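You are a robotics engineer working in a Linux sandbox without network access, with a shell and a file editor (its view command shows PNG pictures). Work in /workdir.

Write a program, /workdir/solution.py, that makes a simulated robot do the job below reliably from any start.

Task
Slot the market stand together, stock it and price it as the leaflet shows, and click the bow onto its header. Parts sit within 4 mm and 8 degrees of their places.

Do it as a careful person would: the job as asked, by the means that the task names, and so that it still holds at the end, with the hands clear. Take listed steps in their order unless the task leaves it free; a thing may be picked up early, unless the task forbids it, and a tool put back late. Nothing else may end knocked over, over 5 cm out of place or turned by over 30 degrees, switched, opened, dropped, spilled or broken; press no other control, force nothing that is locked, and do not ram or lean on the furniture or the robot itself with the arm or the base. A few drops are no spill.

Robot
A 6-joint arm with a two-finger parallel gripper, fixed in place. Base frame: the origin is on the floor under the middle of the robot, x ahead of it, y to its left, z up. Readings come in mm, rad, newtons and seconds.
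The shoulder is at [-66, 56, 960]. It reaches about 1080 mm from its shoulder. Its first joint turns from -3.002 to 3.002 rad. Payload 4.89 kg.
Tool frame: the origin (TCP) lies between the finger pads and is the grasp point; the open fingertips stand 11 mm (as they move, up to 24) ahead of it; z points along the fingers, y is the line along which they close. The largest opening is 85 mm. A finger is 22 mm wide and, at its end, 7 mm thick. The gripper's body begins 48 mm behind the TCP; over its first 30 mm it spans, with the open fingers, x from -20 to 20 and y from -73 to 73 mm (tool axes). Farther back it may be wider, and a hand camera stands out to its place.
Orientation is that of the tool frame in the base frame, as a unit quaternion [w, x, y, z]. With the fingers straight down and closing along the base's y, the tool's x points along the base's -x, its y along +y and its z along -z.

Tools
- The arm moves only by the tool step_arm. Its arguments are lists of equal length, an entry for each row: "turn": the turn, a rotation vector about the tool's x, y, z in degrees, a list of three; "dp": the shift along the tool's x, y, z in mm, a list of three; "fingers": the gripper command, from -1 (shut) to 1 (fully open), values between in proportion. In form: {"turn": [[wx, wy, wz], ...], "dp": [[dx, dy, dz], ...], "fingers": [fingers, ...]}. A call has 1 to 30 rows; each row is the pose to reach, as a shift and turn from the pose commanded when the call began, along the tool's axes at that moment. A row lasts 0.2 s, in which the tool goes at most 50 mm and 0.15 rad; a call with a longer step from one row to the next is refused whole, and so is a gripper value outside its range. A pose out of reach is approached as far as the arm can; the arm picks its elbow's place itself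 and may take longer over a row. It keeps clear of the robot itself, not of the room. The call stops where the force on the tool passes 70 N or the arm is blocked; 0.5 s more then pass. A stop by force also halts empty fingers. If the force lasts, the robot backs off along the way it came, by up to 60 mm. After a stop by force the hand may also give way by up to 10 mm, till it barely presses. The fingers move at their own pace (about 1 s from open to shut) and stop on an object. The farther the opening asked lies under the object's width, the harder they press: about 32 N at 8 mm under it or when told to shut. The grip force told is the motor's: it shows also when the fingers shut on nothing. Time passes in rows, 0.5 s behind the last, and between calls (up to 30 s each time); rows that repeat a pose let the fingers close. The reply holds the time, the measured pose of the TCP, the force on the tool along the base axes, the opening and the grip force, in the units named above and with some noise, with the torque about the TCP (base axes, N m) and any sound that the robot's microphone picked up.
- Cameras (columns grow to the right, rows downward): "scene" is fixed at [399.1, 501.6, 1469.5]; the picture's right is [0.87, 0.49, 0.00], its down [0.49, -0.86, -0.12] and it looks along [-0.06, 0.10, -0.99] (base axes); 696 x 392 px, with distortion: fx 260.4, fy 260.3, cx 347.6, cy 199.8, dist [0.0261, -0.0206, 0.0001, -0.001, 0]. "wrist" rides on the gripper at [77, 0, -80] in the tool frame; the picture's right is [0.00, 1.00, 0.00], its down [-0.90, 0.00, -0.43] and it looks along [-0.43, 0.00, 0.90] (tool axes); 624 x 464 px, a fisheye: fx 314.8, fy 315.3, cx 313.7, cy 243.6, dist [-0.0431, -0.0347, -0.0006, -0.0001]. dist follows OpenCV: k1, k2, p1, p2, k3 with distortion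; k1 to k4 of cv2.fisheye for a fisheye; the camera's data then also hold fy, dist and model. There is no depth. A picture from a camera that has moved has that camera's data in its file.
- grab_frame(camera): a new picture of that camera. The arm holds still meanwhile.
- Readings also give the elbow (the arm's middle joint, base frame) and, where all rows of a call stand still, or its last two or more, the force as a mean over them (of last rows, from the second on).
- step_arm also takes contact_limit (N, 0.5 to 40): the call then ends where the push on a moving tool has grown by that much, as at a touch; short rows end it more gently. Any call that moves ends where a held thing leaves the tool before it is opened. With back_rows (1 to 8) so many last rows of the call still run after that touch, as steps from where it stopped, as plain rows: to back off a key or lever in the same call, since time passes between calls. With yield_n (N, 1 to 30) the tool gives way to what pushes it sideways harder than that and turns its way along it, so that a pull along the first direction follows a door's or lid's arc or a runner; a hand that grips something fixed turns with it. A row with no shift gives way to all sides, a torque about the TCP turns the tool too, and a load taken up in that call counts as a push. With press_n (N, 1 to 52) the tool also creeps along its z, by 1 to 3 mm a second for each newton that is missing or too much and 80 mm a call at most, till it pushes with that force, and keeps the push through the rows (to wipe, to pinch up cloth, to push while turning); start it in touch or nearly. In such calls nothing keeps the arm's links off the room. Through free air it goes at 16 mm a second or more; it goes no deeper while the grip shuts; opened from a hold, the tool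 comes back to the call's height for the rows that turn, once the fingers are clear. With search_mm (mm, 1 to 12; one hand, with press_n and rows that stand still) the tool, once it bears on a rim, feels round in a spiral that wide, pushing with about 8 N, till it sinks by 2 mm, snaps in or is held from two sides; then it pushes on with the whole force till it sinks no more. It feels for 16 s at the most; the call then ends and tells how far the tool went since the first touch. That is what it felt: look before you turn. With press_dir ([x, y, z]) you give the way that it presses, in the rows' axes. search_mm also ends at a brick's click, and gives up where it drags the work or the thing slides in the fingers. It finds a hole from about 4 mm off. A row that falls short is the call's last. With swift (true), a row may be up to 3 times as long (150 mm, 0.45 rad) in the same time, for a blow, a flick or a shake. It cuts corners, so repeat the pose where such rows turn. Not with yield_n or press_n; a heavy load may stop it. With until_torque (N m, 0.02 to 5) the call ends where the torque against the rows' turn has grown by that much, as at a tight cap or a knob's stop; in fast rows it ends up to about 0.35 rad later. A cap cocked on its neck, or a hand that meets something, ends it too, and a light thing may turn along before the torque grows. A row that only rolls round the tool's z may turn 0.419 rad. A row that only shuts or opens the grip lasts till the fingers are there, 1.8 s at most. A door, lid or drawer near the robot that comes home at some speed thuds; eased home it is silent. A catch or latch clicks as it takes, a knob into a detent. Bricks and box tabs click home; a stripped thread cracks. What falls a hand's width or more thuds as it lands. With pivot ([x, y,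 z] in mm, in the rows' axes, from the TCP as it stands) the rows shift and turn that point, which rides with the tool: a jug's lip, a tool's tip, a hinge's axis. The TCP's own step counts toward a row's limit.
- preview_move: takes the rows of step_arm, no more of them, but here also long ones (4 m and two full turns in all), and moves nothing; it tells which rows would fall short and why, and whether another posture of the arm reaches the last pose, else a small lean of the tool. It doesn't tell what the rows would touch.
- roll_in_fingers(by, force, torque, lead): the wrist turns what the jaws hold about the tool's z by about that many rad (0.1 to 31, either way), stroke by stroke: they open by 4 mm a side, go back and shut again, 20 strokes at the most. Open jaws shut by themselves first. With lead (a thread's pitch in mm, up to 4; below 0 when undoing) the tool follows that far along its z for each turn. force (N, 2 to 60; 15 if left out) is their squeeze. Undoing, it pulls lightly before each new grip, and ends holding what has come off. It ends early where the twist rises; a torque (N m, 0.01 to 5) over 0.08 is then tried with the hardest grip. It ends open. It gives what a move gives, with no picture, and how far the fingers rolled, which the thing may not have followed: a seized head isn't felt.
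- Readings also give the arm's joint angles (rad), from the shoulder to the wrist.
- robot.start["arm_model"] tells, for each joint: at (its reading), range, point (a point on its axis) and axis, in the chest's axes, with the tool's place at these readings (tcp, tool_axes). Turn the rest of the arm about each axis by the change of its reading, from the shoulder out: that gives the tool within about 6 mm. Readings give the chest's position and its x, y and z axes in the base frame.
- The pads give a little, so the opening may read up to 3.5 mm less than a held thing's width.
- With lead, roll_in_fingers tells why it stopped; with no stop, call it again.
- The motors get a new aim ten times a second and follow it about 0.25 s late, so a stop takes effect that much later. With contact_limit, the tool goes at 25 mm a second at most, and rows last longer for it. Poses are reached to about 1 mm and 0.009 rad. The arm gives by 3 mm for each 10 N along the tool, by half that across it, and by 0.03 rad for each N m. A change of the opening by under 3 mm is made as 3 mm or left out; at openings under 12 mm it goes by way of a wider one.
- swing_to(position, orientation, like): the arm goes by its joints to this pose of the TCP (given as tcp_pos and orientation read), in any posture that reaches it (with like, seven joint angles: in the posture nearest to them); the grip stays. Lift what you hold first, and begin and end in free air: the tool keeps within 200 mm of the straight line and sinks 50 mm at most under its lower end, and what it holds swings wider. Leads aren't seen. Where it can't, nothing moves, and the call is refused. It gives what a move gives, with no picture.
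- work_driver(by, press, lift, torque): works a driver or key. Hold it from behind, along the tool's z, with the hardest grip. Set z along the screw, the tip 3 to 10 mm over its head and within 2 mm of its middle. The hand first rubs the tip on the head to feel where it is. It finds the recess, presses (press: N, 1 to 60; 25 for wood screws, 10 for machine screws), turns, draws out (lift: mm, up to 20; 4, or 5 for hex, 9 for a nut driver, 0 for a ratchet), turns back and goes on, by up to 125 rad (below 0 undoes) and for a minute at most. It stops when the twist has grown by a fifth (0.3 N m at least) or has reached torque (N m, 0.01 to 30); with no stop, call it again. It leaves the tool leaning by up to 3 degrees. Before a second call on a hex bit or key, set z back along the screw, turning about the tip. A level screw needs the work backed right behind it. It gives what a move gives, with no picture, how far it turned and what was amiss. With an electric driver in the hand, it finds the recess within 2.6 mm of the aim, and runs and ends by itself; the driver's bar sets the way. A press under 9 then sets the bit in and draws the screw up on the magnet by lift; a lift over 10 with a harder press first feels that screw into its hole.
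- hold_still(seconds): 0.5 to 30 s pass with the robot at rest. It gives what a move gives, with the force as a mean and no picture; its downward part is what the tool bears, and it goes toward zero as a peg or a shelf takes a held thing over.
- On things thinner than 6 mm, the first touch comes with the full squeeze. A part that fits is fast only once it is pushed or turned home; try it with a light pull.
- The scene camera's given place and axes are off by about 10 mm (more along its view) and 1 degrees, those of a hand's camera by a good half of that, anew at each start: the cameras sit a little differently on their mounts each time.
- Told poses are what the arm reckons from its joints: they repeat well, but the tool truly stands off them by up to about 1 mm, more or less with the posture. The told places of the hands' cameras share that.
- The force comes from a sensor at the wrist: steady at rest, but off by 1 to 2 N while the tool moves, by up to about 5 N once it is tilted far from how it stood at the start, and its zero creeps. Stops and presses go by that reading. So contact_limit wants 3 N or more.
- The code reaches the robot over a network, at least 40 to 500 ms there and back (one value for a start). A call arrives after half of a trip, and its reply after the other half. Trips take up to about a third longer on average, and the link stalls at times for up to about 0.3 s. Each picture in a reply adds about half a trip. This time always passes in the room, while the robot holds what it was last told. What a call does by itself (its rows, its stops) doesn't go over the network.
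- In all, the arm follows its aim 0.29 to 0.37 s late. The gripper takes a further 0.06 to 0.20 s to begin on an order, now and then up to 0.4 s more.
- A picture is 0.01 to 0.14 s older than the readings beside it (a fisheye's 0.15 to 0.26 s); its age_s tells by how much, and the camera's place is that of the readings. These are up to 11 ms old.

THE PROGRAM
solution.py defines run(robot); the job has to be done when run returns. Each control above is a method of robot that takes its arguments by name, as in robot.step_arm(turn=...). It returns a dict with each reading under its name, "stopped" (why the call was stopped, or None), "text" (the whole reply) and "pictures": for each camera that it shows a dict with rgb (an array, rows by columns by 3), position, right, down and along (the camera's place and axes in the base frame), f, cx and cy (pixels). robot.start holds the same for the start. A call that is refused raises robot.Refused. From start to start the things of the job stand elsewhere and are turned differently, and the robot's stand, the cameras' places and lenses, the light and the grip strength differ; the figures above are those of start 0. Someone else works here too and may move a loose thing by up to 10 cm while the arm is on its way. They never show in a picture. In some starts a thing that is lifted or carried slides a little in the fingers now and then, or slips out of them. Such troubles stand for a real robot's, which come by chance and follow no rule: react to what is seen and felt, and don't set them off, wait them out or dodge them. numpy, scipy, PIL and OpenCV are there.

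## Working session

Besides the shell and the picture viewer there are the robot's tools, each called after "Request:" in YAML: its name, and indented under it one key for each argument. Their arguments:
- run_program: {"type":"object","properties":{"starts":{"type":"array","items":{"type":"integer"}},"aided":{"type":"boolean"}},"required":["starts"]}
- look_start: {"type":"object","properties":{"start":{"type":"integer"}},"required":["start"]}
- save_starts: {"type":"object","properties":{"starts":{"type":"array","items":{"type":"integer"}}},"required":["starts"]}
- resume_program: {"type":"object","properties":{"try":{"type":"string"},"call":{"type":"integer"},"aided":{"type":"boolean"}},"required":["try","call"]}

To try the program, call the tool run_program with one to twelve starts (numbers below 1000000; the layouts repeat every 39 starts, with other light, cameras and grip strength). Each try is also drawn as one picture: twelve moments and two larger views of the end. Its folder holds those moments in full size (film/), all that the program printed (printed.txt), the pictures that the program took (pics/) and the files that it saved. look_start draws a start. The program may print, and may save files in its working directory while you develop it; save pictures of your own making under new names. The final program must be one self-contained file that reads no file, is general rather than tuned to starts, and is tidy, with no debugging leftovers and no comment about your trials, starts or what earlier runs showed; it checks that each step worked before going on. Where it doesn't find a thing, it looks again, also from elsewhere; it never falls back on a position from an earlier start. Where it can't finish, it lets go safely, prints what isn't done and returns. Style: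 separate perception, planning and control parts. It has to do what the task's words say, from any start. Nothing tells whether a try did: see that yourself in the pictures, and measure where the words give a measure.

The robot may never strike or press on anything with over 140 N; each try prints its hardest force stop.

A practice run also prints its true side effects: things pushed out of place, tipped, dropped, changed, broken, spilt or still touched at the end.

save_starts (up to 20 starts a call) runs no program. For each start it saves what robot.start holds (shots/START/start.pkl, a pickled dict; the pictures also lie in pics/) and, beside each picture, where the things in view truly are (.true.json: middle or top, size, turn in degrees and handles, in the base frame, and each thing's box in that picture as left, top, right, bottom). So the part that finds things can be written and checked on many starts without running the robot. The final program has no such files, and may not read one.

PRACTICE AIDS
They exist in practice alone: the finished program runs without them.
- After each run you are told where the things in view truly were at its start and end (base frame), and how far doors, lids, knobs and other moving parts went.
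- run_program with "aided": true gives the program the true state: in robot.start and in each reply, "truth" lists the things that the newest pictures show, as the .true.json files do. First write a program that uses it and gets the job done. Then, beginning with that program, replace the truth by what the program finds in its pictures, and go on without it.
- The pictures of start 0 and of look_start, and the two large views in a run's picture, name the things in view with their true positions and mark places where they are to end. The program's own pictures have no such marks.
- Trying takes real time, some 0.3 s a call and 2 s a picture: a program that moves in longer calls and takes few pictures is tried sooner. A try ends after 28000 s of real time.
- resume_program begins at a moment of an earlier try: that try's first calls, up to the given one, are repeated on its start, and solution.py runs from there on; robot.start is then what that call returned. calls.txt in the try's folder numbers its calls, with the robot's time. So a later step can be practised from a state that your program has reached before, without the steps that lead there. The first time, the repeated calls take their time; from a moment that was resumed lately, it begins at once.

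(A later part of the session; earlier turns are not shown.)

Request:
run_program:
  starts: [2340,2380,2422,2462,2502,2542,2582,2623,2664,2704,2744,2785]
  aided: true

```text
start 2340: the program ran to its end; ended at 1195 s after 808 calls; force stops 0; side effects: none; picture: runs/038_start2340/film.png
truly, at the start (base frame, mm): plywood stand base middle [506.0, 628.0, 769.0], turned -48.0 degrees; stepped side middle [628.0, 498.0, 884.0], turned -45.0 degrees; stepped side middle [654.0, 473.0, 884.0], turned -45.0 degrees; pink header board middle [839.0, 528.0, 799.0], turned -45.0 degrees; teal name strip middle [819.0, 508.0, 781.0], turned -45.0 degrees; white stand shelf middle [225.0, 781.0, 783.0], turned -45.0 degrees; pink bath fizzer middle [703.0, 361.0, 790.0], turned -45.0 degrees; blue bath fizzer middle [747.0, 317.0, 790.0], turned -45.0 degrees; yellow bath fizzer middle [659.0, 404.0, 790.0], turned -45.0 degrees; yellow price card middle [656.0, 328.0, 792.0], turned -45.0 degrees; white stand shelf middle [285.0, 841.0, 783.0], turned -45.0 degrees; green votive candle middle [793.0, 363.0, 793.0], turned -45.0 degrees; orange votive candle middle [706.0, 451.0, 793.0], turned -45.0 degrees; purple votive candle middle [750.0, 407.0, 793.0], turned -45.0 degrees; green price card middle [697.0, 288.0, 792.0], turned -45.0 degrees; white stand shelf middle [345.0, 901.0, 783.0], turned -45.0 degrees
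truly, at the end (base frame, mm): plywood stand base middle [479.0, 603.0, 769.0], turned -47.0 degrees; stepped side middle [554.0, 520.0, 883.0], turned -47.0 degrees; stepped side middle [402.0, 685.0, 883.0], turned -47.0 degrees; pink header board middle [554.0, 673.0, 992.0], turned -47.0 degrees; teal name strip middle [402.0, 532.0, 794.0], turned -47.0 degrees; white stand shelf middle [431.0, 559.0, 815.0], turned -47.0 degrees; pink bath fizzer middle [377.0, 616.0, 835.0], turned 14.0 degrees; blue bath fizzer middle [412.0, 578.0, 835.0], turned 13.0 degrees; yellow bath fizzer middle [448.0, 539.0, 835.0], turned 17.0 degrees; yellow price card middle [478.0, 495.0, 836.0], turned -47.0 degrees; white stand shelf middle [476.0, 601.0, 850.0], turned -47.0 degrees; green votive candle middle [423.0, 658.0, 872.0], turned -46.0 degrees; orange votive candle middle [458.0, 620.0, 872.0], turned -43.0 degrees; purple votive candle middle [493.0, 582.0, 872.0], turned -47.0 degrees; green price card middle [524.0, 538.0, 871.0], turned -47.0 degrees; white stand shelf middle [522.0, 643.0, 885.0], turned -47.0 degrees
calls 808 pics 141 cpu 58 time 1195.0

start 2380: the program ran to its end; ended at 1081 s after 748 calls; force stops 0; side effects: none; picture: runs/038_start2380/film.png
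truly, at the start (base frame, mm): plywood stand base middle [325.0, 595.0, 769.0], turned -44.0 degrees; stepped side middle [451.0, 463.0, 884.0], turned -45.0 degrees; stepped side middle [477.0, 437.0, 884.0], turned -45.0 degrees; pink header board middle [663.0, 493.0, 799.0], turned -45.0 degrees; teal name strip middle [642.0, 472.0, 781.0], turned -45.0 degrees; white stand shelf middle [26.0, 774.0, 783.0], turned -44.0 degrees; pink bath fizzer middle [526.0, 325.0, 790.0], turned -45.0 degrees; blue bath fizzer middle [570.0, 281.0, 790.0], turned -45.0 degrees; yellow bath fizzer middle [482.0, 369.0, 790.0], turned -45.0 degrees; yellow price card middle [480.0, 293.0, 792.0], turned -45.0 degrees; white stand shelf middle [85.0, 835.0, 783.0], turned -44.0 degrees; green votive candle middle [621.0, 315.0, 793.0], turned 144.0 degrees; orange votive candle middle [529.0, 416.0, 793.0], turned -45.0 degrees; purple votive candle middle [572.0, 383.0, 793.0], turned 46.0 degrees; green price card middle [520.0, 253.0, 792.0], turned -45.0 degrees; white stand shelf middle [145.0, 896.0, 783.0], turned -44.0 degrees
truly, at the end (base frame, mm): plywood stand base middle [325.0, 595.0, 769.0], turned -45.0 degrees; stepped side middle [244.0, 673.0, 883.0], turned -45.0 degrees; stepped side middle [404.0, 516.0, 883.0], turned -45.0 degrees; pink header board middle [397.0, 668.0, 992.0], turned -45.0 degrees; teal name strip middle [251.0, 519.0, 800.0], turned -44.0 degrees; white stand shelf middle [279.0, 549.0, 815.0], turned -45.0 degrees; pink bath fizzer middle [223.0, 604.0, 835.0], turned 16.0 degrees; blue bath fizzer middle [261.0, 567.0, 835.0], turned 16.0 degrees; yellow bath fizzer middle [298.0, 531.0, 835.0], turned 16.0 degrees; yellow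 price card middle [328.0, 488.0, 836.0], turned -44.0 degrees; white stand shelf middle [322.0, 593.0, 850.0], turned -45.0 degrees; green votive candle middle [266.0, 648.0, 872.0], turned 145.0 degrees; orange votive candle middle [303.0, 612.0, 872.0], turned -44.0 degrees; purple votive candle middle [341.0, 574.0, 872.0], turned 47.0 degrees; green price card middle [370.0, 530.0, 871.0], turned -45.0 degrees; white stand shelf middle [366.0, 637.0, 885.0], turned -45.0 degrees
calls 748 pics 141 cpu 70 time 1081.0

start 2422: the program ran to its end; ended at 1405 s after 877 calls; force stops 0; side effects: none; picture: runs/038_start2422/film.png
truly, at the start (base frame, mm): plywood stand base middle [272.0, 629.0, 769.0], turned -46.0 degrees; stepped side middle [416.0, 498.0, 884.0], turned -45.0 degrees; stepped side middle [441.0, 473.0, 884.0], turned -45.0 degrees; pink header board middle [627.0, 528.0, 799.0], turned -45.0 degrees; teal name strip middle [606.0, 508.0, 781.0], turned -45.0 degrees; white stand shelf middle [1.0, 790.0, 783.0], turned -43.0 degrees; pink bath fizzer middle [491.0, 361.0, 790.0], turned -45.0 degrees; blue bath fizzer middle [534.0, 317.0, 790.0], turned -45.0 degrees; yellow bath fizzer middle [447.0, 405.0, 790.0], turned -45.0 degrees; yellow price card middle [444.0, 329.0, 792.0], turned -45.0 degrees; white stand shelf middle [60.0, 851.0, 783.0], turned -43.0 degrees; green votive candle middle [581.0, 364.0, 793.0], turned -45.0 degrees; orange votive candle middle [493.0, 451.0, 793.0], turned -45.0 degrees; purple votive candle middle [537.0, 408.0, 793.0], turned -45.0 degrees; green price card middle [485.0, 288.0, 792.0], turned -45.0 degrees; white stand shelf middle [118.0, 913.0, 783.0],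 turned -43.0 degrees
truly, at the end (base frame, mm): plywood stand base middle [272.0, 629.0, 769.0], turned -46.0 degrees; stepped side middle [350.0, 548.0, 883.0], turned -46.0 degrees; stepped side middle [194.0, 709.0, 883.0], turned -46.0 degrees; pink header board middle [627.0, 528.0, 799.0], turned -45.0 degrees; teal name strip middle [197.0, 556.0, 794.0], turned -46.0 degrees; white stand shelf middle [227.0, 585.0, 815.0], turned -46.0 degrees; pink bath fizzer middle [173.0, 641.0, 835.0], turned 14.0 degrees; blue bath fizzer middle [209.0, 603.0, 835.0], turned 14.0 degrees; yellow bath fizzer middle [245.0, 565.0, 835.0], turned -16.0 degrees; yellow price card middle [444.0, 329.0, 792.0], turned -45.0 degrees; white stand shelf middle [271.0, 627.0, 850.0], turned -46.0 degrees; green votive candle middle [217.0, 682.0, 872.0], turned -44.0 degrees; orange votive candle middle [253.0, 645.0, 872.0], turned -47.0 degrees; purple votive candle middle [290.0, 608.0, 872.0], turned -46.0 degrees; green price card middle [485.0, 288.0, 792.0], turned -45.0 degrees; white stand shelf middle [315.0, 671.0, 885.0], turned -46.0 degrees
Not done: yellow card, as out of reach.
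Not done: green card, as out of reach.
Not done: blue card, as out of reach.
Not done: header, as out of reach.
Not done: bow, as what it rests on is missing.
calls 877 pics 165 cpu 57 time 1404.4

start 2462: the program ran to its end; ended at 988 s after 693 calls; force stops 0; side effects: none; picture: runs/038_start2462/film.png
truly, at the start (base frame, mm): plywood stand base middle [365.0, 700.0, 769.0], turned -45.0 degrees; stepped side middle [493.0, 549.0, 884.0], turned -40.0 degrees; stepped side middle [520.0, 526.0, 884.0], turned -40.0 degrees; pink header board middle [701.0, 596.0, 799.0], turned -40.0 degrees; teal name strip middle [682.0, 574.0, 781.0], turned -40.0 degrees; white stand shelf middle [65.0, 861.0, 783.0], turned -46.0 degrees; pink bath fizzer middle [578.0, 418.0, 790.0], turned -40.0 degrees; blue bath fizzer middle [626.0, 378.0, 790.0], turned -40.0 degrees; yellow bath fizzer middle [531.0, 458.0, 790.0], turned -40.0 degrees; yellow price card middle [535.0, 382.0, 792.0], turned -40.0 degrees; white stand shelf middle [126.0, 921.0, 783.0], turned -46.0 degrees; green votive candle middle [668.0, 428.0, 793.0], turned -40.0 degrees; orange votive candle middle [574.0, 509.0, 793.0], turned -40.0 degrees; purple votive candle middle [621.0, 468.0, 793.0], turned -40.0 degrees; green price card middle [578.0, 345.0, 792.0], turned -40.0 degrees; white stand shelf middle [187.0, 980.0, 783.0], turned -46.0 degrees
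truly, at the end (base frame, mm): plywood stand base middle [365.0, 700.0, 769.0], turned -45.0 degrees; stepped side middle [445.0, 622.0, 883.0], turned -45.0 degrees; stepped side middle [285.0, 779.0, 883.0], turned -45.0 degrees; pink header board middle [438.0, 774.0, 992.0], turned -45.0 degrees; teal name strip middle [292.0, 626.0, 794.0], turned -45.0 degrees; white stand shelf middle [321.0, 656.0, 815.0], turned -45.0 degrees; pink bath fizzer middle [265.0, 711.0, 835.0], turned 17.0 degrees; blue bath fizzer middle [302.0, 674.0, 835.0], turned -134.0 degrees; yellow bath fizzer middle [340.0, 637.0, 835.0], turned 16.0 degrees; yellow price card middle [368.0, 593.0, 836.0], turned -45.0 degrees; white stand shelf middle [364.0, 700.0, 850.0], turned -45.0 degrees; green votive candle middle [309.0, 755.0, 872.0], turned -44.0 degrees; orange votive candle middle [345.0, 719.0, 872.0], turned -44.0 degrees; purple votive candle middle [383.0, 681.0, 872.0], turned -47.0 degrees; green price card middle [414.0, 640.0, 871.0], turned -45.0 degrees; white stand shelf middle [407.0, 743.0, 885.0], turned -44.0 degrees
calls 693 pics 126 cpu 57 time 987.9

start 2502: the program ran to its end; ended at 1046 s after 632 calls; force stops 0; side effects: none; picture: runs/038_start2502/film.png
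truly, at the start (base frame, mm): plywood stand base middle [332.0, 672.0, 769.0], turned -45.0 degrees; stepped side middle [467.0, 530.0, 884.0], turned -47.0 degrees; stepped side middle [491.0, 503.0, 884.0], turned -47.0 degrees; pink header board middle [679.0, 552.0, 799.0], turned -47.0 degrees; teal name strip middle [658.0, 532.0, 781.0], turned -47.0 degrees; white stand shelf middle [18.0, 842.0, 783.0], turned -48.0 degrees; pink bath fizzer middle [536.0, 389.0, 790.0], turned -47.0 degrees; blue bath fizzer middle [579.0, 344.0, 790.0], turned -47.0 degrees; yellow bath fizzer middle [494.0, 435.0, 790.0], turned -47.0 degrees; yellow price card middle [489.0, 359.0, 792.0], turned -47.0 degrees; white stand shelf middle [82.0, 899.0, 783.0], turned -48.0 degrees; green votive candle middle [627.0, 389.0, 793.0], turned -47.0 degrees; orange votive candle middle [543.0, 480.0, 793.0], turned -47.0 degrees; purple votive candle middle [585.0, 434.0, 793.0], turned -47.0 degrees; green price card middle [528.0, 317.0, 792.0], turned -47.0 degrees; white stand shelf middle [145.0, 955.0, 783.0], turned -48.0 degrees
truly, at the end (base frame, mm): plywood stand base middle [332.0, 672.0, 769.0], turned -45.0 degrees; stepped side middle [412.0, 593.0, 883.0], turned -45.0 degrees; stepped side middle [253.0, 751.0, 883.0], turned -45.0 degrees; pink header board middle [406.0, 745.0, 992.0], turned -45.0 degrees; teal name strip middle [259.0, 598.0, 794.0], turned -45.0 degrees; white stand shelf middle [287.0, 627.0, 815.0], turned -45.0 degrees; pink bath fizzer middle [232.0, 683.0, 835.0], turned 16.0 degrees; blue bath fizzer middle [270.0, 645.0, 835.0], turned 75.0 degrees; yellow bath fizzer middle [307.0, 609.0, 835.0], turned -14.0 degrees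; yellow price card middle [338.0, 567.0, 836.0], turned -45.0 degrees; white stand shelf middle [331.0, 671.0, 850.0], turned -45.0 degrees; green votive candle middle [275.0, 725.0, 872.0], turned -44.0 degrees; orange votive candle middle [312.0, 689.0, 872.0], turned -45.0 degrees; purple votive candle middle [350.0, 651.0, 872.0], turned -45.0 degrees; green price card middle [380.0, 610.0, 871.0], turned -45.0 degrees; white stand shelf middle [375.0, 714.0, 885.0], turned -45.0 degrees
calls 632 pics 115 cpu 54 time 1045.0

start 2542: the program ran to its end; ended at 964 s after 651 calls; force stops 0; side effects: none; picture: runs/038_start2542/film.png
truly, at the start (base frame, mm): plywood stand base middle [314.0, 671.0, 769.0], turned -43.0 degrees; stepped side middle [441.0, 516.0, 884.0], turned -42.0 degrees; stepped side middle [467.0, 492.0, 884.0], turned -42.0 degrees; pink header board middle [650.0, 556.0, 799.0], turned -42.0 degrees; teal name strip middle [631.0, 535.0, 781.0], turned -42.0 degrees; white stand shelf middle [25.0, 838.0, 783.0], turned -43.0 degrees; pink bath fizzer middle [521.0, 382.0, 790.0], turned -42.0 degrees; blue bath fizzer middle [567.0, 341.0, 790.0], turned -42.0 degrees; yellow bath fizzer middle [476.0, 424.0, 790.0], turned -42.0 degrees; yellow price card middle [476.0, 348.0, 792.0], turned -42.0 degrees; white stand shelf middle [83.0, 900.0, 783.0], turned -43.0 degrees; green votive candle middle [612.0, 389.0, 793.0], turned -42.0 degrees; orange votive candle middle [520.0, 473.0, 793.0], turned -42.0 degrees; purple votive candle middle [566.0, 431.0, 793.0], turned -42.0 degrees; green price card middle [519.0, 310.0, 792.0], turned -42.0 degrees; white stand shelf middle [140.0, 963.0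, 783.0], turned -43.0 degrees
truly, at the end (base frame, mm): plywood stand base middle [314.0, 671.0, 769.0], turned -43.0 degrees; stepped side middle [396.0, 594.0, 883.0], turned -43.0 degrees; stepped side middle [232.0, 746.0, 883.0], turned -43.0 degrees; pink header board middle [385.0, 747.0, 992.0], turned -43.0 degrees; teal name strip middle [243.0, 594.0, 794.0], turned -43.0 degrees; white stand shelf middle [271.0, 624.0, 815.0], turned -43.0 degrees; pink bath fizzer middle [213.0, 677.0, 835.0], turned 18.0 degrees; blue bath fizzer middle [251.0, 641.0, 835.0], turned 77.0 degrees; yellow bath fizzer middle [290.0, 606.0, 835.0], turned 17.0 degrees; yellow price card middle [322.0, 565.0, 836.0], turned -43.0 degrees; white stand shelf middle [313.0, 669.0, 850.0], turned -43.0 degrees; green votive candle middle [255.0, 721.0, 872.0], turned -41.0 degrees; orange votive candle middle [293.0, 687.0, 872.0], turned -42.0 degrees; purple votive candle middle [333.0, 651.0, 872.0], turned -44.0 degrees; green price card middle [364.0, 608.0, 871.0], turned -43.0 degrees; white stand shelf middle [355.0, 714.0, 885.0], turned -43.0 degrees
calls 651 pics 121 cpu 57 time 963.7

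start 2582: the program ran to its end; ended at 1094 s after 685 calls; force stops 0; side effects: none; picture: runs/038_start2582/film.png
truly, at the start (base frame, mm): plywood stand base middle [465.0, 653.0, 769.0], turned -43.0 degrees; stepped side middle [601.0, 532.0, 884.0], turned -46.0 degrees; stepped side middle [626.0, 506.0, 884.0], turned -46.0 degrees; pink header board middle [812.0, 558.0, 799.0], turned -46.0 degrees; teal name strip middle [791.0, 538.0, 781.0], turned -46.0 degrees; white stand shelf middle [183.0, 819.0, 783.0], turned -48.0 degrees; pink bath fizzer middle [673.0, 393.0, 790.0], turned -46.0 degrees; blue bath fizzer middle [716.0, 348.0, 790.0], turned -46.0 degrees; yellow bath fizzer middle [630.0, 437.0, 790.0], turned -46.0 degrees; yellow price card middle [626.0, 361.0, 792.0], turned -46.0 degrees; white stand shelf middle [245.0, 877.0, 783.0], turned -48.0 degrees; green votive candle middle [763.0, 394.0, 793.0], turned -46.0 degrees; orange votive candle middle [677.0, 483.0, 793.0], turned -46.0 degrees; purple votive candle middle [720.0, 439.0, 793.0], turned -46.0 degrees; green price card middle [665.0, 320.0, 792.0], turned -46.0 degrees; white stand shelf middle [308.0, 934.0, 783.0], turned -48.0 degrees
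truly, at the end (base frame, mm): plywood stand base middle [440.0, 627.0, 769.0], turned -43.0 degrees; stepped side middle [521.0, 549.0, 883.0], turned -43.0 degrees; stepped side middle [358.0, 703.0, 883.0], turned -43.0 degrees; pink header board middle [511.0, 702.0, 992.0], turned -43.0 degrees; teal name strip middle [369.0, 551.0, 794.0], turned -43.0 degrees; white stand shelf middle [396.0, 580.0, 815.0], turned -43.0 degrees; pink bath fizzer middle [339.0, 633.0, 835.0], turned 18.0 degrees; blue bath fizzer middle [377.0, 598.0, 835.0], turned -134.0 degrees; yellow bath fizzer middle [415.0, 561.0, 835.0], turned 18.0 degrees; yellow price card middle [447.0, 521.0, 836.0], turned -44.0 degrees; white stand shelf middle [439.0, 624.0, 850.0], turned -43.0 degrees; green votive candle middle [382.0, 677.0, 872.0], turned -43.0 degrees; orange votive candle middle [420.0, 641.0, 872.0], turned -44.0 degrees; purple votive candle middle [459.0, 606.0, 872.0], turned -46.0 degrees; green price card middle [490.0, 566.0, 871.0], turned -43.0 degrees; white stand shelf middle [481.0, 670.0, 885.0], turned -43.0 degrees
calls 685 pics 128 cpu 51 time 1093.3

start 2623: the program ran to its end; ended at 1085 s after 736 calls; force stops 0; side effects: none; picture: runs/038_start2623/film.png
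truly, at the start (base frame, mm): plywood stand base middle [492.0, 622.0, 769.0], turned -47.0 degrees; stepped side middle [628.0, 498.0, 884.0], turned -45.0 degrees; stepped side middle [654.0, 473.0, 884.0], turned -45.0 degrees; pink header board middle [839.0, 528.0, 799.0], turned -45.0 degrees; teal name strip middle [819.0, 508.0, 781.0], turned -45.0 degrees; white stand shelf middle [190.0, 808.0, 783.0], turned -40.0 degrees; pink bath fizzer middle [703.0, 361.0, 790.0], turned -45.0 degrees; blue bath fizzer middle [747.0, 317.0, 790.0], turned -45.0 degrees; yellow bath fizzer middle [659.0, 404.0, 790.0], turned -45.0 degrees; yellow price card middle [656.0, 328.0, 792.0], turned -45.0 degrees; white stand shelf middle [245.0, 873.0, 783.0], turned -40.0 degrees; green votive candle middle [793.0, 363.0, 793.0], turned -45.0 degrees; orange votive candle middle [706.0, 451.0, 793.0], turned -45.0 degrees; purple votive candle middle [754.0, 414.0, 793.0], turned 54.0 degrees; green price card middle [697.0, 288.0, 792.0], turned -45.0 degrees; white stand shelf middle [300.0, 938.0, 783.0], turned -40.0 degrees
truly, at the end (base frame, mm): plywood stand base middle [481.0, 612.0, 769.0], turned -47.0 degrees; stepped side middle [404.0, 693.0, 883.0], turned -47.0 degrees; stepped side middle [556.0, 529.0, 883.0], turned -47.0 degrees; pink header board middle [808.0, 511.0, 795.0], turned -45.0 degrees; teal name strip middle [405.0, 540.0, 794.0], turned -47.0 degrees; white stand shelf middle [434.0, 567.0, 815.0], turned -47.0 degrees; pink bath fizzer middle [380.0, 625.0, 835.0], turned 13.0 degrees; blue bath fizzer middle [416.0, 587.0, 835.0], turned 13.0 degrees; yellow bath fizzer middle [452.0, 548.0, 835.0], turned 13.0 degrees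; yellow price card middle [481.0, 505.0, 836.0], turned -48.0 degrees; white stand shelf middle [479.0, 610.0, 850.0], turned -47.0 degrees; green votive candle middle [427.0, 667.0, 872.0], turned -44.0 degrees; orange votive candle middle [461.0, 629.0, 872.0], turned -48.0 degrees; purple votive candle middle [496.0, 591.0, 872.0], turned 52.0 degrees; green price card middle [526.0, 547.0, 871.0], turned -47.0 degrees; white stand shelf middle [524.0, 652.0, 885.0], turned -47.0 degrees
Not done: header, as it was not found.
Not done: bow, as what it rests on is missing.
calls 736 pics 140 cpu 53 time 1085.1

start 2664: the program ran to its end; ended at 984 s after 660 calls; force stops 0; side effects: none; picture: runs/038_start2664/film.png
truly, at the start (base frame, mm): plywood stand base middle [368.0, 636.0, 769.0], turned -45.0 degrees; stepped side middle [490.0, 480.0, 884.0], turned -41.0 degrees; stepped side middle [517.0, 456.0, 884.0], turned -41.0 degrees; pink header board middle [698.0, 524.0, 799.0], turned -41.0 degrees; teal name strip middle [679.0, 502.0, 781.0], turned -41.0 degrees; white stand shelf middle [87.0, 787.0, 783.0], turned -45.0 degrees; pink bath fizzer middle [573.0, 348.0, 790.0], turned -41.0 degrees; blue bath fizzer middle [620.0, 307.0, 790.0], turned -41.0 degrees; yellow bath fizzer middle [527.0, 389.0, 790.0], turned -41.0 degrees; yellow price card middle [529.0, 313.0, 792.0], turned -41.0 degrees; white stand shelf middle [147.0, 847.0, 783.0], turned -45.0 degrees; green votive candle middle [663.0, 357.0, 793.0], turned -41.0 degrees; orange votive candle middle [570.0, 438.0, 793.0], turned -41.0 degrees; purple votive candle middle [617.0, 398.0, 793.0], turned -41.0 degrees; green price card middle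 [572.0, 275.0, 792.0], turned -41.0 degrees; white stand shelf middle [207.0, 907.0, 783.0], turned -45.0 degrees
truly, at the end (base frame, mm): plywood stand base middle [368.0, 636.0, 769.0], turned -45.0 degrees; stepped side middle [447.0, 557.0, 883.0], turned -45.0 degrees; stepped side middle [288.0, 715.0, 883.0], turned -45.0 degrees; pink header board middle [441.0, 709.0, 992.0], turned -45.0 degrees; teal name strip middle [294.0, 562.0, 794.0], turned -45.0 degrees; white stand shelf middle [322.0, 591.0, 815.0], turned -45.0 degrees; pink bath fizzer middle [267.0, 646.0, 835.0], turned 17.0 degrees; blue bath fizzer middle [304.0, 608.0, 835.0], turned 105.0 degrees; yellow bath fizzer middle [341.0, 573.0, 835.0], turned 16.0 degrees; yellow price card middle [374.0, 532.0, 836.0], turned -45.0 degrees; white stand shelf middle [366.0, 634.0, 850.0], turned -45.0 degrees; green votive candle middle [310.0, 688.0, 872.0], turned -43.0 degrees; orange votive candle middle [347.0, 651.0, 872.0], turned -45.0 degrees; purple votive candle middle [385.0, 615.0, 872.0], turned -45.0 degrees; green price card middle [415.0, 572.0, 871.0], turned -45.0 degrees; white stand shelf middle [409.0, 678.0, 885.0], turned -45.0 degrees
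calls 660 pics 122 cpu 61 time 983.3

start 2704: the program ran to its end; ended at 1039 s after 631 calls; force stops 0; side effects: none; picture: runs/038_start2704/film.png
truly, at the start (base frame, mm): plywood stand base middle [402.0, 646.0, 769.0], turned -42.0 degrees; stepped side middle [533.0, 525.0, 884.0], turned -44.0 degrees; stepped side middle [559.0, 501.0, 884.0], turned -44.0 degrees; pink header board middle [744.0, 560.0, 799.0], turned -44.0 degrees; teal name strip middle [724.0, 539.0, 781.0], turned -44.0 degrees; white stand shelf middle [79.0, 848.0, 783.0], turned -48.0 degrees; pink bath fizzer middle [611.0, 390.0, 790.0], turned -44.0 degrees; blue bath fizzer middle [656.0, 347.0, 790.0], turned -44.0 degrees; yellow bath fizzer middle [566.0, 433.0, 790.0], turned -44.0 degrees; yellow price card middle [565.0, 356.0, 792.0], turned -44.0 degrees; white stand shelf middle [142.0, 905.0, 783.0], turned -48.0 degrees; green votive candle middle [702.0, 395.0, 793.0], turned -44.0 degrees; orange votive candle middle [612.0, 480.0, 793.0], turned -44.0 degrees; purple votive candle middle [657.0, 437.0, 793.0], turned -44.0 degrees; green price card middle [607.0, 317.0, 792.0], turned -44.0 degrees; white stand shelf middle [205.0, 962.0, 783.0], turned -48.0 degrees
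truly, at the end (base frame, mm): plywood stand base middle [402.0, 646.0, 769.0], turned -42.0 degrees; stepped side middle [485.0, 571.0, 883.0], turned -42.0 degrees; stepped side middle [318.0, 721.0, 883.0], turned -42.0 degrees; pink header board middle [471.0, 724.0, 992.0], turned -42.0 degrees; teal name strip middle [332.0, 569.0, 794.0], turned -42.0 degrees; white stand shelf middle [360.0, 599.0, 815.0], turned -42.0 degrees; pink bath fizzer middle [301.0, 651.0, 835.0], turned 19.0 degrees; blue bath fizzer middle [340.0, 616.0, 835.0], turned -130.0 degrees; yellow bath fizzer middle [379.0, 581.0, 835.0], turned 19.0 degrees; yellow price card middle [413.0, 541.0, 836.0], turned -42.0 degrees; white stand shelf middle [401.0, 645.0, 850.0], turned -42.0 degrees; green votive candle middle [342.0, 697.0, 872.0], turned -40.0 degrees; orange votive candle middle [381.0, 663.0, 872.0], turned -42.0 degrees; purple votive candle middle [420.0, 628.0, 872.0], turned -42.0 degrees; green price card middle [453.0, 586.0, 871.0], turned -42.0 degrees; white stand shelf middle [441.0, 691.0, 885.0], turned -42.0 degrees
calls 631 pics 115 cpu 52 time 1038.2

start 2744: the program ran to its end; ended at 955 s after 692 calls; force stops 0; side effects: none; picture: runs/038_start2744/film.png
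truly, at the start (base frame, mm): plywood stand base middle [399.0, 659.0, 769.0], turned -45.0 degrees; stepped side middle [527.0, 538.0, 884.0], turned -47.0 degrees; stepped side middle [552.0, 512.0, 884.0], turned -47.0 degrees; pink header board middle [739.0, 562.0, 799.0], turned -47.0 degrees; teal name strip middle [718.0, 542.0, 781.0], turned -47.0 degrees; white stand shelf middle [122.0, 822.0, 783.0], turned -45.0 degrees; pink bath fizzer middle [598.0, 399.0, 790.0], turned -47.0 degrees; blue bath fizzer middle [640.0, 353.0, 790.0], turned -47.0 degrees; yellow bath fizzer middle [555.0, 444.0, 790.0], turned -47.0 degrees; yellow price card middle [550.0, 368.0, 792.0], turned -47.0 degrees; white stand shelf middle [182.0, 882.0, 783.0], turned -45.0 degrees; green votive candle middle [688.0, 399.0, 793.0], turned -47.0 degrees; orange votive candle middle [603.0, 489.0, 793.0], turned -47.0 degrees; purple votive candle middle [646.0, 444.0, 793.0], turned -47.0 degrees; green price card middle [590.0, 326.0, 792.0], turned -47.0 degrees; white stand shelf middle [243.0, 943.0, 783.0], turned -45.0 degrees
truly, at the end (base frame, mm): plywood stand base middle [399.0, 659.0, 769.0], turned -45.0 degrees; stepped side middle [478.0, 580.0, 883.0], turned -45.0 degrees; stepped side middle [319.0, 739.0, 883.0], turned -45.0 degrees; pink header board middle [472.0, 733.0, 992.0], turned -45.0 degrees; teal name strip middle [324.0, 586.0, 794.0], turned -45.0 degrees; white stand shelf middle [353.0, 615.0, 815.0], turned -45.0 degrees; pink bath fizzer middle [297.0, 670.0, 835.0], turned 15.0 degrees; blue bath fizzer middle [334.0, 633.0, 835.0], turned 15.0 degrees; yellow bath fizzer middle [371.0, 596.0, 835.0], turned -15.0 degrees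; yellow price card middle [401.0, 554.0, 836.0], turned -45.0 degrees; white stand shelf middle [397.0, 658.0, 850.0], turned -45.0 degrees; green votive candle middle [341.0, 713.0, 872.0], turned -44.0 degrees; orange votive candle middle [377.0, 677.0, 872.0], turned -45.0 degrees; purple votive candle middle [415.0, 639.0, 872.0], turned -47.0 degrees; green price card middle [445.0, 597.0, 871.0], turned -44.0 degrees; white stand shelf middle [441.0, 702.0, 885.0], turned -45.0 degrees
calls 692 pics 123 cpu 56 time 955.1

start 2785: the program ran to its end; ended at 1110 s after 635 calls; force stops 0; side effects: none; picture: runs/038_start2785/film.png
truly, at the start (base frame, mm): plywood stand base middle [398.0, 661.0, 769.0], turned -45.0 degrees; stepped side middle [522.0, 534.0, 884.0], turned -45.0 degrees; stepped side middle [547.0, 508.0, 884.0], turned -45.0 degrees; pink header board middle [733.0, 564.0, 799.0], turned -45.0 degrees; teal name strip middle [713.0, 543.0, 781.0], turned -45.0 degrees; white stand shelf middle [132.0, 808.0, 783.0], turned -44.0 degrees; pink bath fizzer middle [597.0, 396.0, 790.0], turned -45.0 degrees; blue bath fizzer middle [640.0, 352.0, 790.0], turned -45.0 degrees; yellow bath fizzer middle [553.0, 440.0, 790.0], turned -45.0 degrees; yellow price card middle [550.0, 364.0, 792.0], turned -45.0 degrees; white stand shelf middle [192.0, 869.0, 783.0], turned -44.0 degrees; green votive candle middle [687.0, 399.0, 793.0], turned -45.0 degrees; orange votive candle middle [599.0, 487.0, 793.0], turned -45.0 degrees; purple votive candle middle [643.0, 443.0, 793.0], turned -45.0 degrees; green price card middle [591.0, 324.0, 792.0], turned -45.0 degrees; white stand shelf middle [251.0, 930.0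, 783.0], turned -44.0 degrees
truly, at the end (base frame, mm): plywood stand base middle [398.0, 661.0, 769.0], turned -45.0 degrees; stepped side middle [477.0, 582.0, 883.0], turned -45.0 degrees; stepped side middle [319.0, 741.0, 883.0], turned -45.0 degrees; pink header board middle [472.0, 735.0, 992.0], turned -45.0 degrees; teal name strip middle [325.0, 588.0, 794.0], turned -45.0 degrees; white stand shelf middle [354.0, 617.0, 815.0], turned -45.0 degrees; pink bath fizzer middle [298.0, 672.0, 835.0], turned 16.0 degrees; blue bath fizzer middle [334.0, 636.0, 835.0], turned -135.0 degrees; yellow bath fizzer middle [373.0, 598.0, 835.0], turned 15.0 degrees; yellow price card middle [404.0, 558.0, 836.0], turned -45.0 degrees; white stand shelf middle [397.0, 660.0, 850.0], turned -45.0 degrees; green votive candle middle [342.0, 714.0, 872.0], turned -44.0 degrees; orange votive candle middle [379.0, 677.0, 872.0], turned -46.0 degrees; purple votive candle middle [416.0, 642.0, 872.0], turned -45.0 degrees; green price card middle [448.0, 599.0, 871.0], turned -45.0 degrees; white stand shelf middle [441.0, 704.0, 885.0], turned -45.0 degrees
calls 635 pics 115 cpu 54 time 1109.5
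```

```bash
cd /workdir && MAX=14 python dev/sum.py $(ls runs | grep ^038) | cut -c1-200
```

```text
== 038_start2340
   PULL front shelf [-29.6 -26.9 -0. ] cost 0.4 g56.0
orange candle c0.7 [0 0 24] 0 54.0 [0 -0 51] g39.7 H0.34(1,3,-1) |1.8 f1.8
blue card c0.5 [0 0 33] 0 16.0 [0 -0 93] g1.9 |0.3 f0.3 M0.68 0.86 [0.2 -2.4 -1.2] [2.6 -0. -0.1]
header c3.8 [1 0 36] 6 30.4 [-1 -5 98] g6.1 H0.61(1,12,-2) |16.7 w13.8 w4.6 f4.6
bow c5.2 [0 3 35] 0.0 85 [45 -6 8] g65.6 H0.29(1,0,-0) H0.41(-0,-2,1)
   SET bow it has shifted in the fingers
bow c4.0 [0 8 35] 0.0 85 [69 -10 8] g65.9 H0.40(-0,1,1) H0.55(-0,-1,-1) |12.2 H0.57(1,-0,-1) |11.5 |11.4 |11.4 H0.57(0,-1,-1) |11.6 |11.6 |11.4 H0.57(0,-0,-1) |4.9 f4.7 f4.7 f4.9 f4.7 f4.5 f4.4 |16.9 
== 038_start2380
name strip c8.8 [1 0 18] 6 12 [-2 -5 -71] g6.0 |5.4 f5.4 M0.77 0.84 [-0.1 1.2 2.3] [-0.9 0.9 -1. ]
green card c0.6 [0 0 33] 0 16.0 [0 -0 100] g2.0 |0.6 f0.6 M0.73 0.74 [0.3 -2.6 -1.7] [4.1 0. 0. ]
bow c8.0 [0 -7 50] 0.0 85 [35 6 -9] REST g65.9 H0.24(0,-0,-1) H0.17(-0,-0,-1)
   SET bow it has shifted in the fingers
bow c7.4 [0 9 46] 0.0 85 [5 1 -9] REST g65.7 H0.52(5,-8,6) H0.49(0,-0,-0)
   SET bow it does not sit right
bow c2.5 [0 -8 34] 0.0 85 [63 -16 14] g65.9 H0.81(-0,1,-0) H0.68(0,-0,-0) |4.2 snap f-0.5 R:bluelotion M0.64 0.84 [-0.2 2.6 1. ] [2.4 1.4 0.1] R:greenlotion M0.62 0.69 [-0.2 3.1 1. ] [3.3 -0.2 0. ] R:
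== 038_start2422
back shelf c2.7 [-3 0 2] 6 67.0 [7 19 -70] g57.2 |12.4 w7.0 w6.3 f3.5 M0.67 [0.7 2.2 3.8] [0.2 1. -1.3] M0.78 [0.5 0.9 5.8] [0.2 2.2 -0.5]
   SET back shelf it does not sit right
back shelf c0.3 [0 0 1] 0 70.0 [0 -0 -70] g56.0 |6.4 w6.4 w6.2 f5.8 |0.6 f0.6
yellow card c0.6 [0 0 33] 0 16.0 [0 -0 -72]
   SET yellow card it is not where it was seen
   call 549 888.5 [309.0, 265.3, 1051.5] 85.1 out of reach, approached as far as the arm can: row 14
   SET yellow card out of reach
   call 559 904.4 [308.8, 264.9, 1051.6] 85.1 out of reach, approached as far as the arm can: row 14
   SET yellow card out of reach
   call 569 920.2 [309.2, 265.5, 1051.3] 85.1 out of reach, approached as far as the arm can: row 14
   SET yellow card out of reach
   call 579 935.9 [310.2, 266.3, 1050.3] 85.1 out of reach, approached as far as the arm can: row 13
   SET yellow card out of reach
== 038_start2462
green candle c0.3 [-1 2 24] 0 54.0 [15 2 -8] g39.6 H0.78(3,-4,-3) |5.3 w5.6 w5.4 f5.4 |5.7 w5.3 w5.6 f5.6 |5.5 w5.5 w5.6 f5.6
yellow card c0.6 [0 0 33] 0 16.0 [0 -0 103] g2.0 |1.4 f1.4 M0.75 0.68 [-0.9 -2.6 -2.2] [3.7 -0.2 0. ]
bow c0.2 [0 -2 29] 0 85 [10 -3 15] g65.3 H0.69(0,-0,-1) H0.78(1,1,1) |13.5 H0.82(0,-0,-0) snap |2.1 R:purplecandle M0.70 0.83 [0.9 -2.4 0.6] [-1.9 0.4 0.1] R:bluelotion M0.64 0.86 [-1.7 2.3 1.5] [2.8 
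== 038_start2502
bow c0.2 [0 -1 29] 0 85 [5 -1 16] g65.3 H0.61(1,-0,-0) H0.65(0,0,-0) |4.1 snap f2.1 R:bluelotion M0.64 0.85 [-1.6 2.4 1.1] [2. 1.3 0. ] R:pinklotion M0.65 0.78 [-1. 2.9 1.1] [2.4 1.1 -0. ] R:greenloti
== 038_start2542
back shelf c3.8 [-3 0 2] 9 73.1 [6 19 -74] g57.2 H0.27(1,1,-0) H0.28(0,0,0) |11.5 w7.1 w7.0 f-4.6
bow c0.1 [0 0 29] 0 85 [0 -0 16] g65.5 H0.49(0,0,0) H0.57(2,1,-1) snap |2.0 R:pinkfizzer M0.63 0.95 [0.7 -2. 2.3] [-1. 1. 60.] R:bluelotion M0.62 0.83 [-1.3 3. 1.2] [1.9 1.2 0.1] R:greenlotion M0.59 0
== 038_start2582
   PULL front shelf [-27.5 -29.1 -0. ] cost 0.4 g56.0
blue fizzer c1.6 [0 0 13] 0 54.0 [0 -0 51] g40.0 H0.58(4,-4,0) |2.8 f2.8
bow c0.1 [0 -1 29] 0 85 [5 -1 7] g62.7 H0.50(0,0,-0) H0.65(2,1,0) snap |1.1 R:bluelotion M0.65 0.85 [-0.5 2.4 1.2] [2.5 1.4 0. ] R:pinklotion M0.64 0.77 [-1.5 3. 1.6] [2.5 0.7 0. ] R:greenlotion M0.61
== 038_start2623
   PULL middle shelf [-14.6 -13.7 -0. ] cost 0.4 g55.9
back shelf c3.2 [-3 0 2] 9 73.1 [3 20 -82] g57.8 H0.26(0,3,0) H0.27(0,0,0) |10.0 w5.9 w6.1 f-4.4
green candle c0.0 [0 0 24] 0 54.0 [0 -0 -16] g39.5 H0.62(3,-2,-7) |5.7 w5.5 w5.3 f5.3 |5.4 w5.4 w5.4 f5.4 |5.4 w5.1 w5.3 f5.3
header c5.0 [42 0 36] 6 30.4 [-1 -10 96] g6.1
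   call 628 915.9 [795.6, 487.2, 850.1] 0.0 stopped in row 9: the held thing left the tool; the comm
   DROP header [268.6 150.1 29.6] [5.1 0.2 1.2]
   SET header it slipped out of the fingers
   SET header it was not found
   SET header it was not found R:greenlotion M0.61 0.65 [-0.6 3.3 1.1] [2.9 -0. -0. ] R:pinkfizzer M0.80 0.97 [0.5 -1.6 2.3] [-2. 0.7 60. ] R:bluelotion M0.66 0.83 [-1.2 2.6 1.6] [3.4 1.6 0. ] R:pinkl
   SET not done header it was not found
   SET not done bow what it rests on is missing
== 038_start2664
green candle c0.3 [-1 2 24] 0 54.0 [15 3 -10] g39.7 H0.61(4,18,-5) |0.5 f0.5
pink lotion c0.1 [0 0 27] 0 54.0 [0 -0 -34]
   SET pink lotion it is not where it was seen
yellow card c0.6 [0 0 33] 0 16.0 [0 -0 100] g1.9 |0.4 f0.4 M0.80 0.79 [-0.3 1.6 2. ] [-2. -0.2 -0.3]
bow c0.1 [0 0 29] 0 85 [0 -0 13] g65.6 H0.49(0,0,-0) H0.67(1,1,0) |2.6 snap f1.3 R:bluelotion M0.67 0.84 [-1.8 2.1 0.8] [2.4 1.4 0. ] R:pinklotion M0.64 0.8 [-0.6 2.5 0.7] [2.3 0.6 0. ] R:greenlotion 
== 038_start2704
bow c0.1 [0 -1 29] 0 85 [5 -1 8]
   call 599 984.9 [658.8, 294.4, 822.4] 71.5 stopped in row 1: the held thing left the tool; the com g71.5 |1.7 snap f0.5 R:bluelotion M0.66 0.84 [-1. 2.9 0.8] [2.7 1.1 0. ] R:pinklotion M0.65 0.79 [-
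== 038_start2744
bow c4.5 [0 -8 41] 0.0 85 [63 -14 13] g65.6 H0.59(0,-0,0) H0.64(1,-0,2) |12.1 H0.66(-0,0,2) |12.4 |12.3 |11.9 H0.64(1,1,1) |11.2 |5.6 f5.1 f4.3 f3.7 snap f-1.5 R:greencandle M0.71 0.88 [-0.1 -2.6 0. ]
== 038_start2785
blue fizzer c2.1 [0 0 13] 0 49.0 [0 -0 57] g40.1 |1.1 f1.1 M0.79 0.97 [-1. -1. 2.1] [-0.2 -0.2 -90. ]
bow c0.2 [0 -1 29] 0 85 [5 -1 12] g65.3 H0.57(0,0,-1) H0.74(2,1,1) |2.4 snap f1.1 R:pinkfizzer M0.71 0.97 [0.4 -1.3 2.1] [-0.7 -0. 60.2] R:bluelotion M0.66 0.83 [-0.8 2.2 1.2] [2.6 1.3 0.1] R:pinkloti
```

```bash
cd /workdir && grep -n -A22 "^FILL name strip" runs/038_start2380/log.txt | cut -c1-170; for r in $(ls runs | grep -E "^03[468]"); do awk '/^MOVE name strip/{f=1} f&&/seat|wiggle|firm/{printf "%s%s ", substr($1,1,1), ($1=="seat"?$4:$2)} f&&/misfit/{print $0; f=0}' runs/$r/log.txt; done | cut -c1-150
```

```text
72:FILL name strip after call 102
73-pulls name strip [(0.5, 0, 0)]
74-MOVE name strip cost 8.8 [ 1.  0. 18.] 6 12 [ -2.  -5. -71.] 
75-   pic 22 call 106 t 166.0
76-  confirm name strip 0.76 0.84 [-0.1  0.5  0. ] [-0.1 -0.   0.2]
77-   pic 23 call 110 t 170.6
78-  confirm name strip 0.64 0.77 [0.  0.2 0. ] [-0.1  0.  -0.2]
79-  confirm name strip 0.65 0.8 [-0.  -0.1 -0. ] [-0.  -0.   0.1]
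80-  gripped name strip 6.0 [-0.5 -0.1 -0.8] [ 0.2  0.  -0. ]
81-   pic 24 call 115 t 175.7
82-  in hand 0.78 [ 0.  -0.5 -0.5] [ 0.  -0.1  0.1] 0.78 0.74
83-   pic 25 call 121 t 189.4
84-  in hand 0.70 [-0.   0.3  0.6] [-0.  -0.   0.2] 0.70 0.74
85-  confirm left side 0.67 None [-0.1 -0.1 -0. ] [ 0.   0.  -0.1]
86-  confirm right side 0.68 None [ 0.  -0.1  0. ] [ 0.  -0.   0.1]
87-  place moved [ 0.  -0.6  0. ] [ 0.  0. -0.]
88-  seat 0 left 5.4 [-0.9  0.   1.5]
89-    firm 5.4 [-0.8 -0.1  1.7]
90-   pic 26 call 131 t 202.6
91-  misfit name strip 0.77 0.84 [-0.1  1.2  2.3] [-0.9  0.9 -1. ]
92-  confirm name strip 0.36 0.79 [0.1 0.2 0. ] [-0.   0.   0.1]
93-FILL front shelf after call 131
94-MOVE back shelf cost 0.2 [0. 0. 1.] 0 70.0 [  0.  -0. -72.] 
cname cname cname cname cname cname cname cname cname cright cleft s0.2 f0.2   misfit name strip 0.73 0.87 [-0.1 -0.8  0.9] [-0.6  0.   0. ]
cname cname cname cleft cright s19.1 w15.5 w3.9 f0.2   misfit name strip 0.76 0.88 [-0.1 -0.7  0.7] [-0.7 -0.1  0.2]
cname cname cname cright cleft s0.4 f0.4   misfit name strip 0.81 0.84 [-0.5 -0.4  0.3] [-0.5  0.   0.1]
cname cname cname cname cname cname cright cleft s19.4 w16.0 w3.8 f0.3   misfit name strip 0.76 0.84 [ 0.6 -0.3  0.4] [-0.7 -0.1  0. ]
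cname cname cname cright cleft s14.2 w9.7 w4.6 f0.1   misfit name strip 0.77 0.85 [ 0.4 -0.1  0.1] [-0.7 -0.2  0. ]
cname cname cname cname cname cname cright cleft s0.4 f0.4   misfit name strip 0.80 0.83 [ 0.4 -0.7  0.4] [-0.7 -0.  -0.1]
cname cname cname cname cname cname cright cleft s19.3 w14.6 w1.7 f-0.3   misfit name strip 0.75 0.82 [ 0.4 -0.2  0.5] [-0.7  0.  -0.1]
cname cname cname cname cname cname cleft cright s-0.2 f-0.2   misfit name strip 0.68 0.85 [-0.   0.   0.6] [-0.4 -0.1 -0. ]
cname cname cname cright cleft s-0.4 f-0.4   misfit name strip 0.82 0.86 [ 0.1 -0.2  0.3] [-0.5 -0.  -0.1]
cname cname cname cleft cright s1.0 f1.0   misfit name strip 0.69 0.81 [ 0.3 -0.2  0. ] [-0.5 -0.  -0.1]
cname cname cname cright cleft s9.5 w7.4 w5.1 f0.1   misfit name strip 0.76 0.85 [ 0.1 -0.3  0. ] [-0.7  0.  -0.1]
cname cname cname cleft cright s9.1 w6.5 w2.9 f-1.2   misfit name strip 0.65 0.86 [0.2 0.2 0.7] [-0.5  0.   0.2]
cname cname cname cright cleft s1.1 f1.1   misfit name strip 0.79 0.86 [-0.  -0.3  0.3] [-0.5  0.  -0. ]
cname cname cname cright cleft s14.3 w11.0 w3.7 f0.2   misfit name strip 0.67 0.84 [ 0.3 -0.   0.7] [-0.5 -0.1  0. ]
cname cname cname cleft cright s5.4 f5.4   misfit name strip 0.77 0.84 [-0.1  1.2  2.3] [-0.9  0.9 -1. ]
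cname cname cname cright cleft s14.0 w11.7 w5.2 f0.0   misfit name strip 0.69 0.73 [-0.3  0.   0.7] [-0.5 -0.2  0.2]
cname cname cname cright cleft s0.7 f0.6   misfit name strip 0.82 0.87 [-0.  -0.6  0.5] [-0.6  0.2 -0. ]
cname cname cname cright cleft s0.8 f0.8   misfit name strip 0.74 0.88 [ 0.6 -0.4  0.4] [-0.7 -0.   0. ]
cname cname cname cright cleft s8.7 w-1.0 f-1.0   misfit name strip 0.69 0.83 [ 0.5 -0.6  0.6] [-0.6  0.  -0.2]
cname cname cname cright cleft s0.9 f0.9   misfit name strip 0.75 0.81 [-0.2 -0.8  0.3] [-0.6 -0.  -0. ]
cname cname cname cleft cright s21.5 w18.0 w6.0 f2.5   misfit name strip 0.72 0.8 [ 0.3 -0.6  0.7] [-0.7 -0.   0. ]
cname cname cname cright cleft s0.3 f0.3   misfit name strip 0.74 0.85 [ 0.3 -0.6  0.2] [-0.5 -0.   0.1]
cname cname cname cright cleft s1.9 f1.9   misfit name strip 0.77 0.82 [-0.4 -0.9  0.6] [-0.6 -0.   0.1]
cname cname cname cright cleft s1.1 f1.1   misfit name strip 0.74 0.84 [ 0.6 -0.5  0.2] [-0.5  0.   0.1]
cname cname cname cright cleft s20.1 w17.9 w5.4 f0.7   misfit name strip 0.81 0.84 [ 0.1 -0.3  0.8] [-0.6 -0.1  0.1]
```

```bash
cd /workdir && grep -n -A28 "^FILL yellow card" runs/038_start2422/log.txt | cut -c1-330; grep -E "^(54[5-9]|550) " runs/038_start2422/steps.txt | cut -c1-250
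```

```text
364:FILL yellow card after call 535
365-MOVE yellow card cost 0.6 [ 0.  0. 33.] 0 16.0 [  0.  -0. -72.] 
366-   pic 98 call 539 t 871.2
367-  confirm yellow card 0.58 0.29 [-0.3 -1.2 -0. ] [-1.1  0.  -0.4]
368-SET yellow card it is not where it was seen
369-   pic 99 call 543 t 877.9
370-   pic 100 call 547 t 883.2
371-!! call 549 888.5 [309.0, 265.3, 1051.5] 85.1 out of reach, approached as far as the arm can: row 14 (row 14: the arm would meet the robot's body; short by 25.0 mm and 0.14 rad)
372-SET yellow card out of reach
373-   pic 101 call 553 t 893.7
374-   pic 102 call 557 t 899.1
375-!! call 559 904.4 [308.8, 264.9, 1051.6] 85.1 out of reach, approached as far as the arm can: row 14 (row 14: the arm would meet the robot's body; short by 25.0 mm and 0.14 rad)
376-SET yellow card out of reach
377-   pic 103 call 563 t 909.6
378-   pic 104 call 567 t 914.9
379-!! call 569 920.2 [309.2, 265.5, 1051.3] 85.1 out of reach, approached as far as the arm can: row 14 (row 14: the arm would meet the robot's body; short by 25.0 mm and 0.14 rad)
380-SET yellow card out of reach
381-   pic 105 call 573 t 925.4
382-   pic 106 call 577 t 930.8
383-!! call 579 935.9 [310.2, 266.3, 1050.3] 85.1 out of reach, approached as far as the arm can: row 13 (row 13: the arm would meet the robot's body; short by 4.0 mm and 0.017 rad)
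384-SET yellow card out of reach
385-   pic 107 call 583 t 941.1
386-   pic 108 call 587 t 946.5
387-!! call 589 951.6 [310.2, 265.6, 1050.4] 85.1 out of reach, approached as far as the arm can: row 13 (row 13: the arm would meet the robot's body; short by 4.0 mm and 0.017 rad)
388-SET yellow card out of reach
389-   pic 109 call 593 t 956.8
390-   pic 110 call 597 t 962.2
391-!! call 599 967.3 [309.9, 265.9, 1049.8] 85.1 out of reach, approached as far as the arm can: row 13 (row 13: the arm would meet the robot's body; short by 4.0 mm and 0.017 rad)
392-SET yellow card out of reach
545 882.1 rows 9 [-22.6 -40.4   3.5] [-9.   9.3 49.3] 1.0  -> [480.3, 304.7, 1015.8] [0.9, -1.2, 0.0] [0.15, 0.16, -0.03] 85.1 0.1  [0.29, 0.12, 0.0, 1.74, 1.71, 1.41, 0.5] [108.1, 22.0, 1382.1]
546 883.2 rows 1 [-0.  0.  0.] [0. 0. 0.] 1.0  -> [480.3, 304.7, 1015.9] [0.6, -1.0, 0.1] [0.13, 0.11, -0.03] 85.1 0.0  [0.29, 0.12, 0.0, 1.74, 1.71, 1.41, 0.5] [108.1, 22.0, 1382.1]
548 884.8 rows 1 [0. 0. 0.] [ 0. -0.  0.] 1.0  -> [480.3, 304.7, 1015.9] [0.8, -1.1, 0.0] [0.14, 0.15, -0.03] 85.1 0.0  [0.29, 0.12, 0.0, 1.74, 1.71, 1.41, 0.5] [108.1, 22.0, 1382.1]
549 888.5 rows 17 [195.8 -86.2 -39. ] [ 25.9 -34.1 -93.9] 1.0  -> [309.0, 265.3, 1051.5] [0.4, 1.2, -0.4] [-0.12, 0.06, -0.09] 85.1 0.0  [0.53, -0.52, 0.0, 2.32, 2.16, 1.7, -0.69] [-126.0, -101.1, 1328.8]
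550 889.7 rows 1 [0. 0. 0.] [ 0. -0. -0.] 1.0  -> [309.2, 265.3, 1051.4] [0.4, 1.3, -0.4] [-0.15, 0.06, -0.09] 85.1 0.0  [0.53, -0.52, 0.0, 2.32, 2.16, 1.7, -0.69] [-126.0, -101.1, 1328.8]
```

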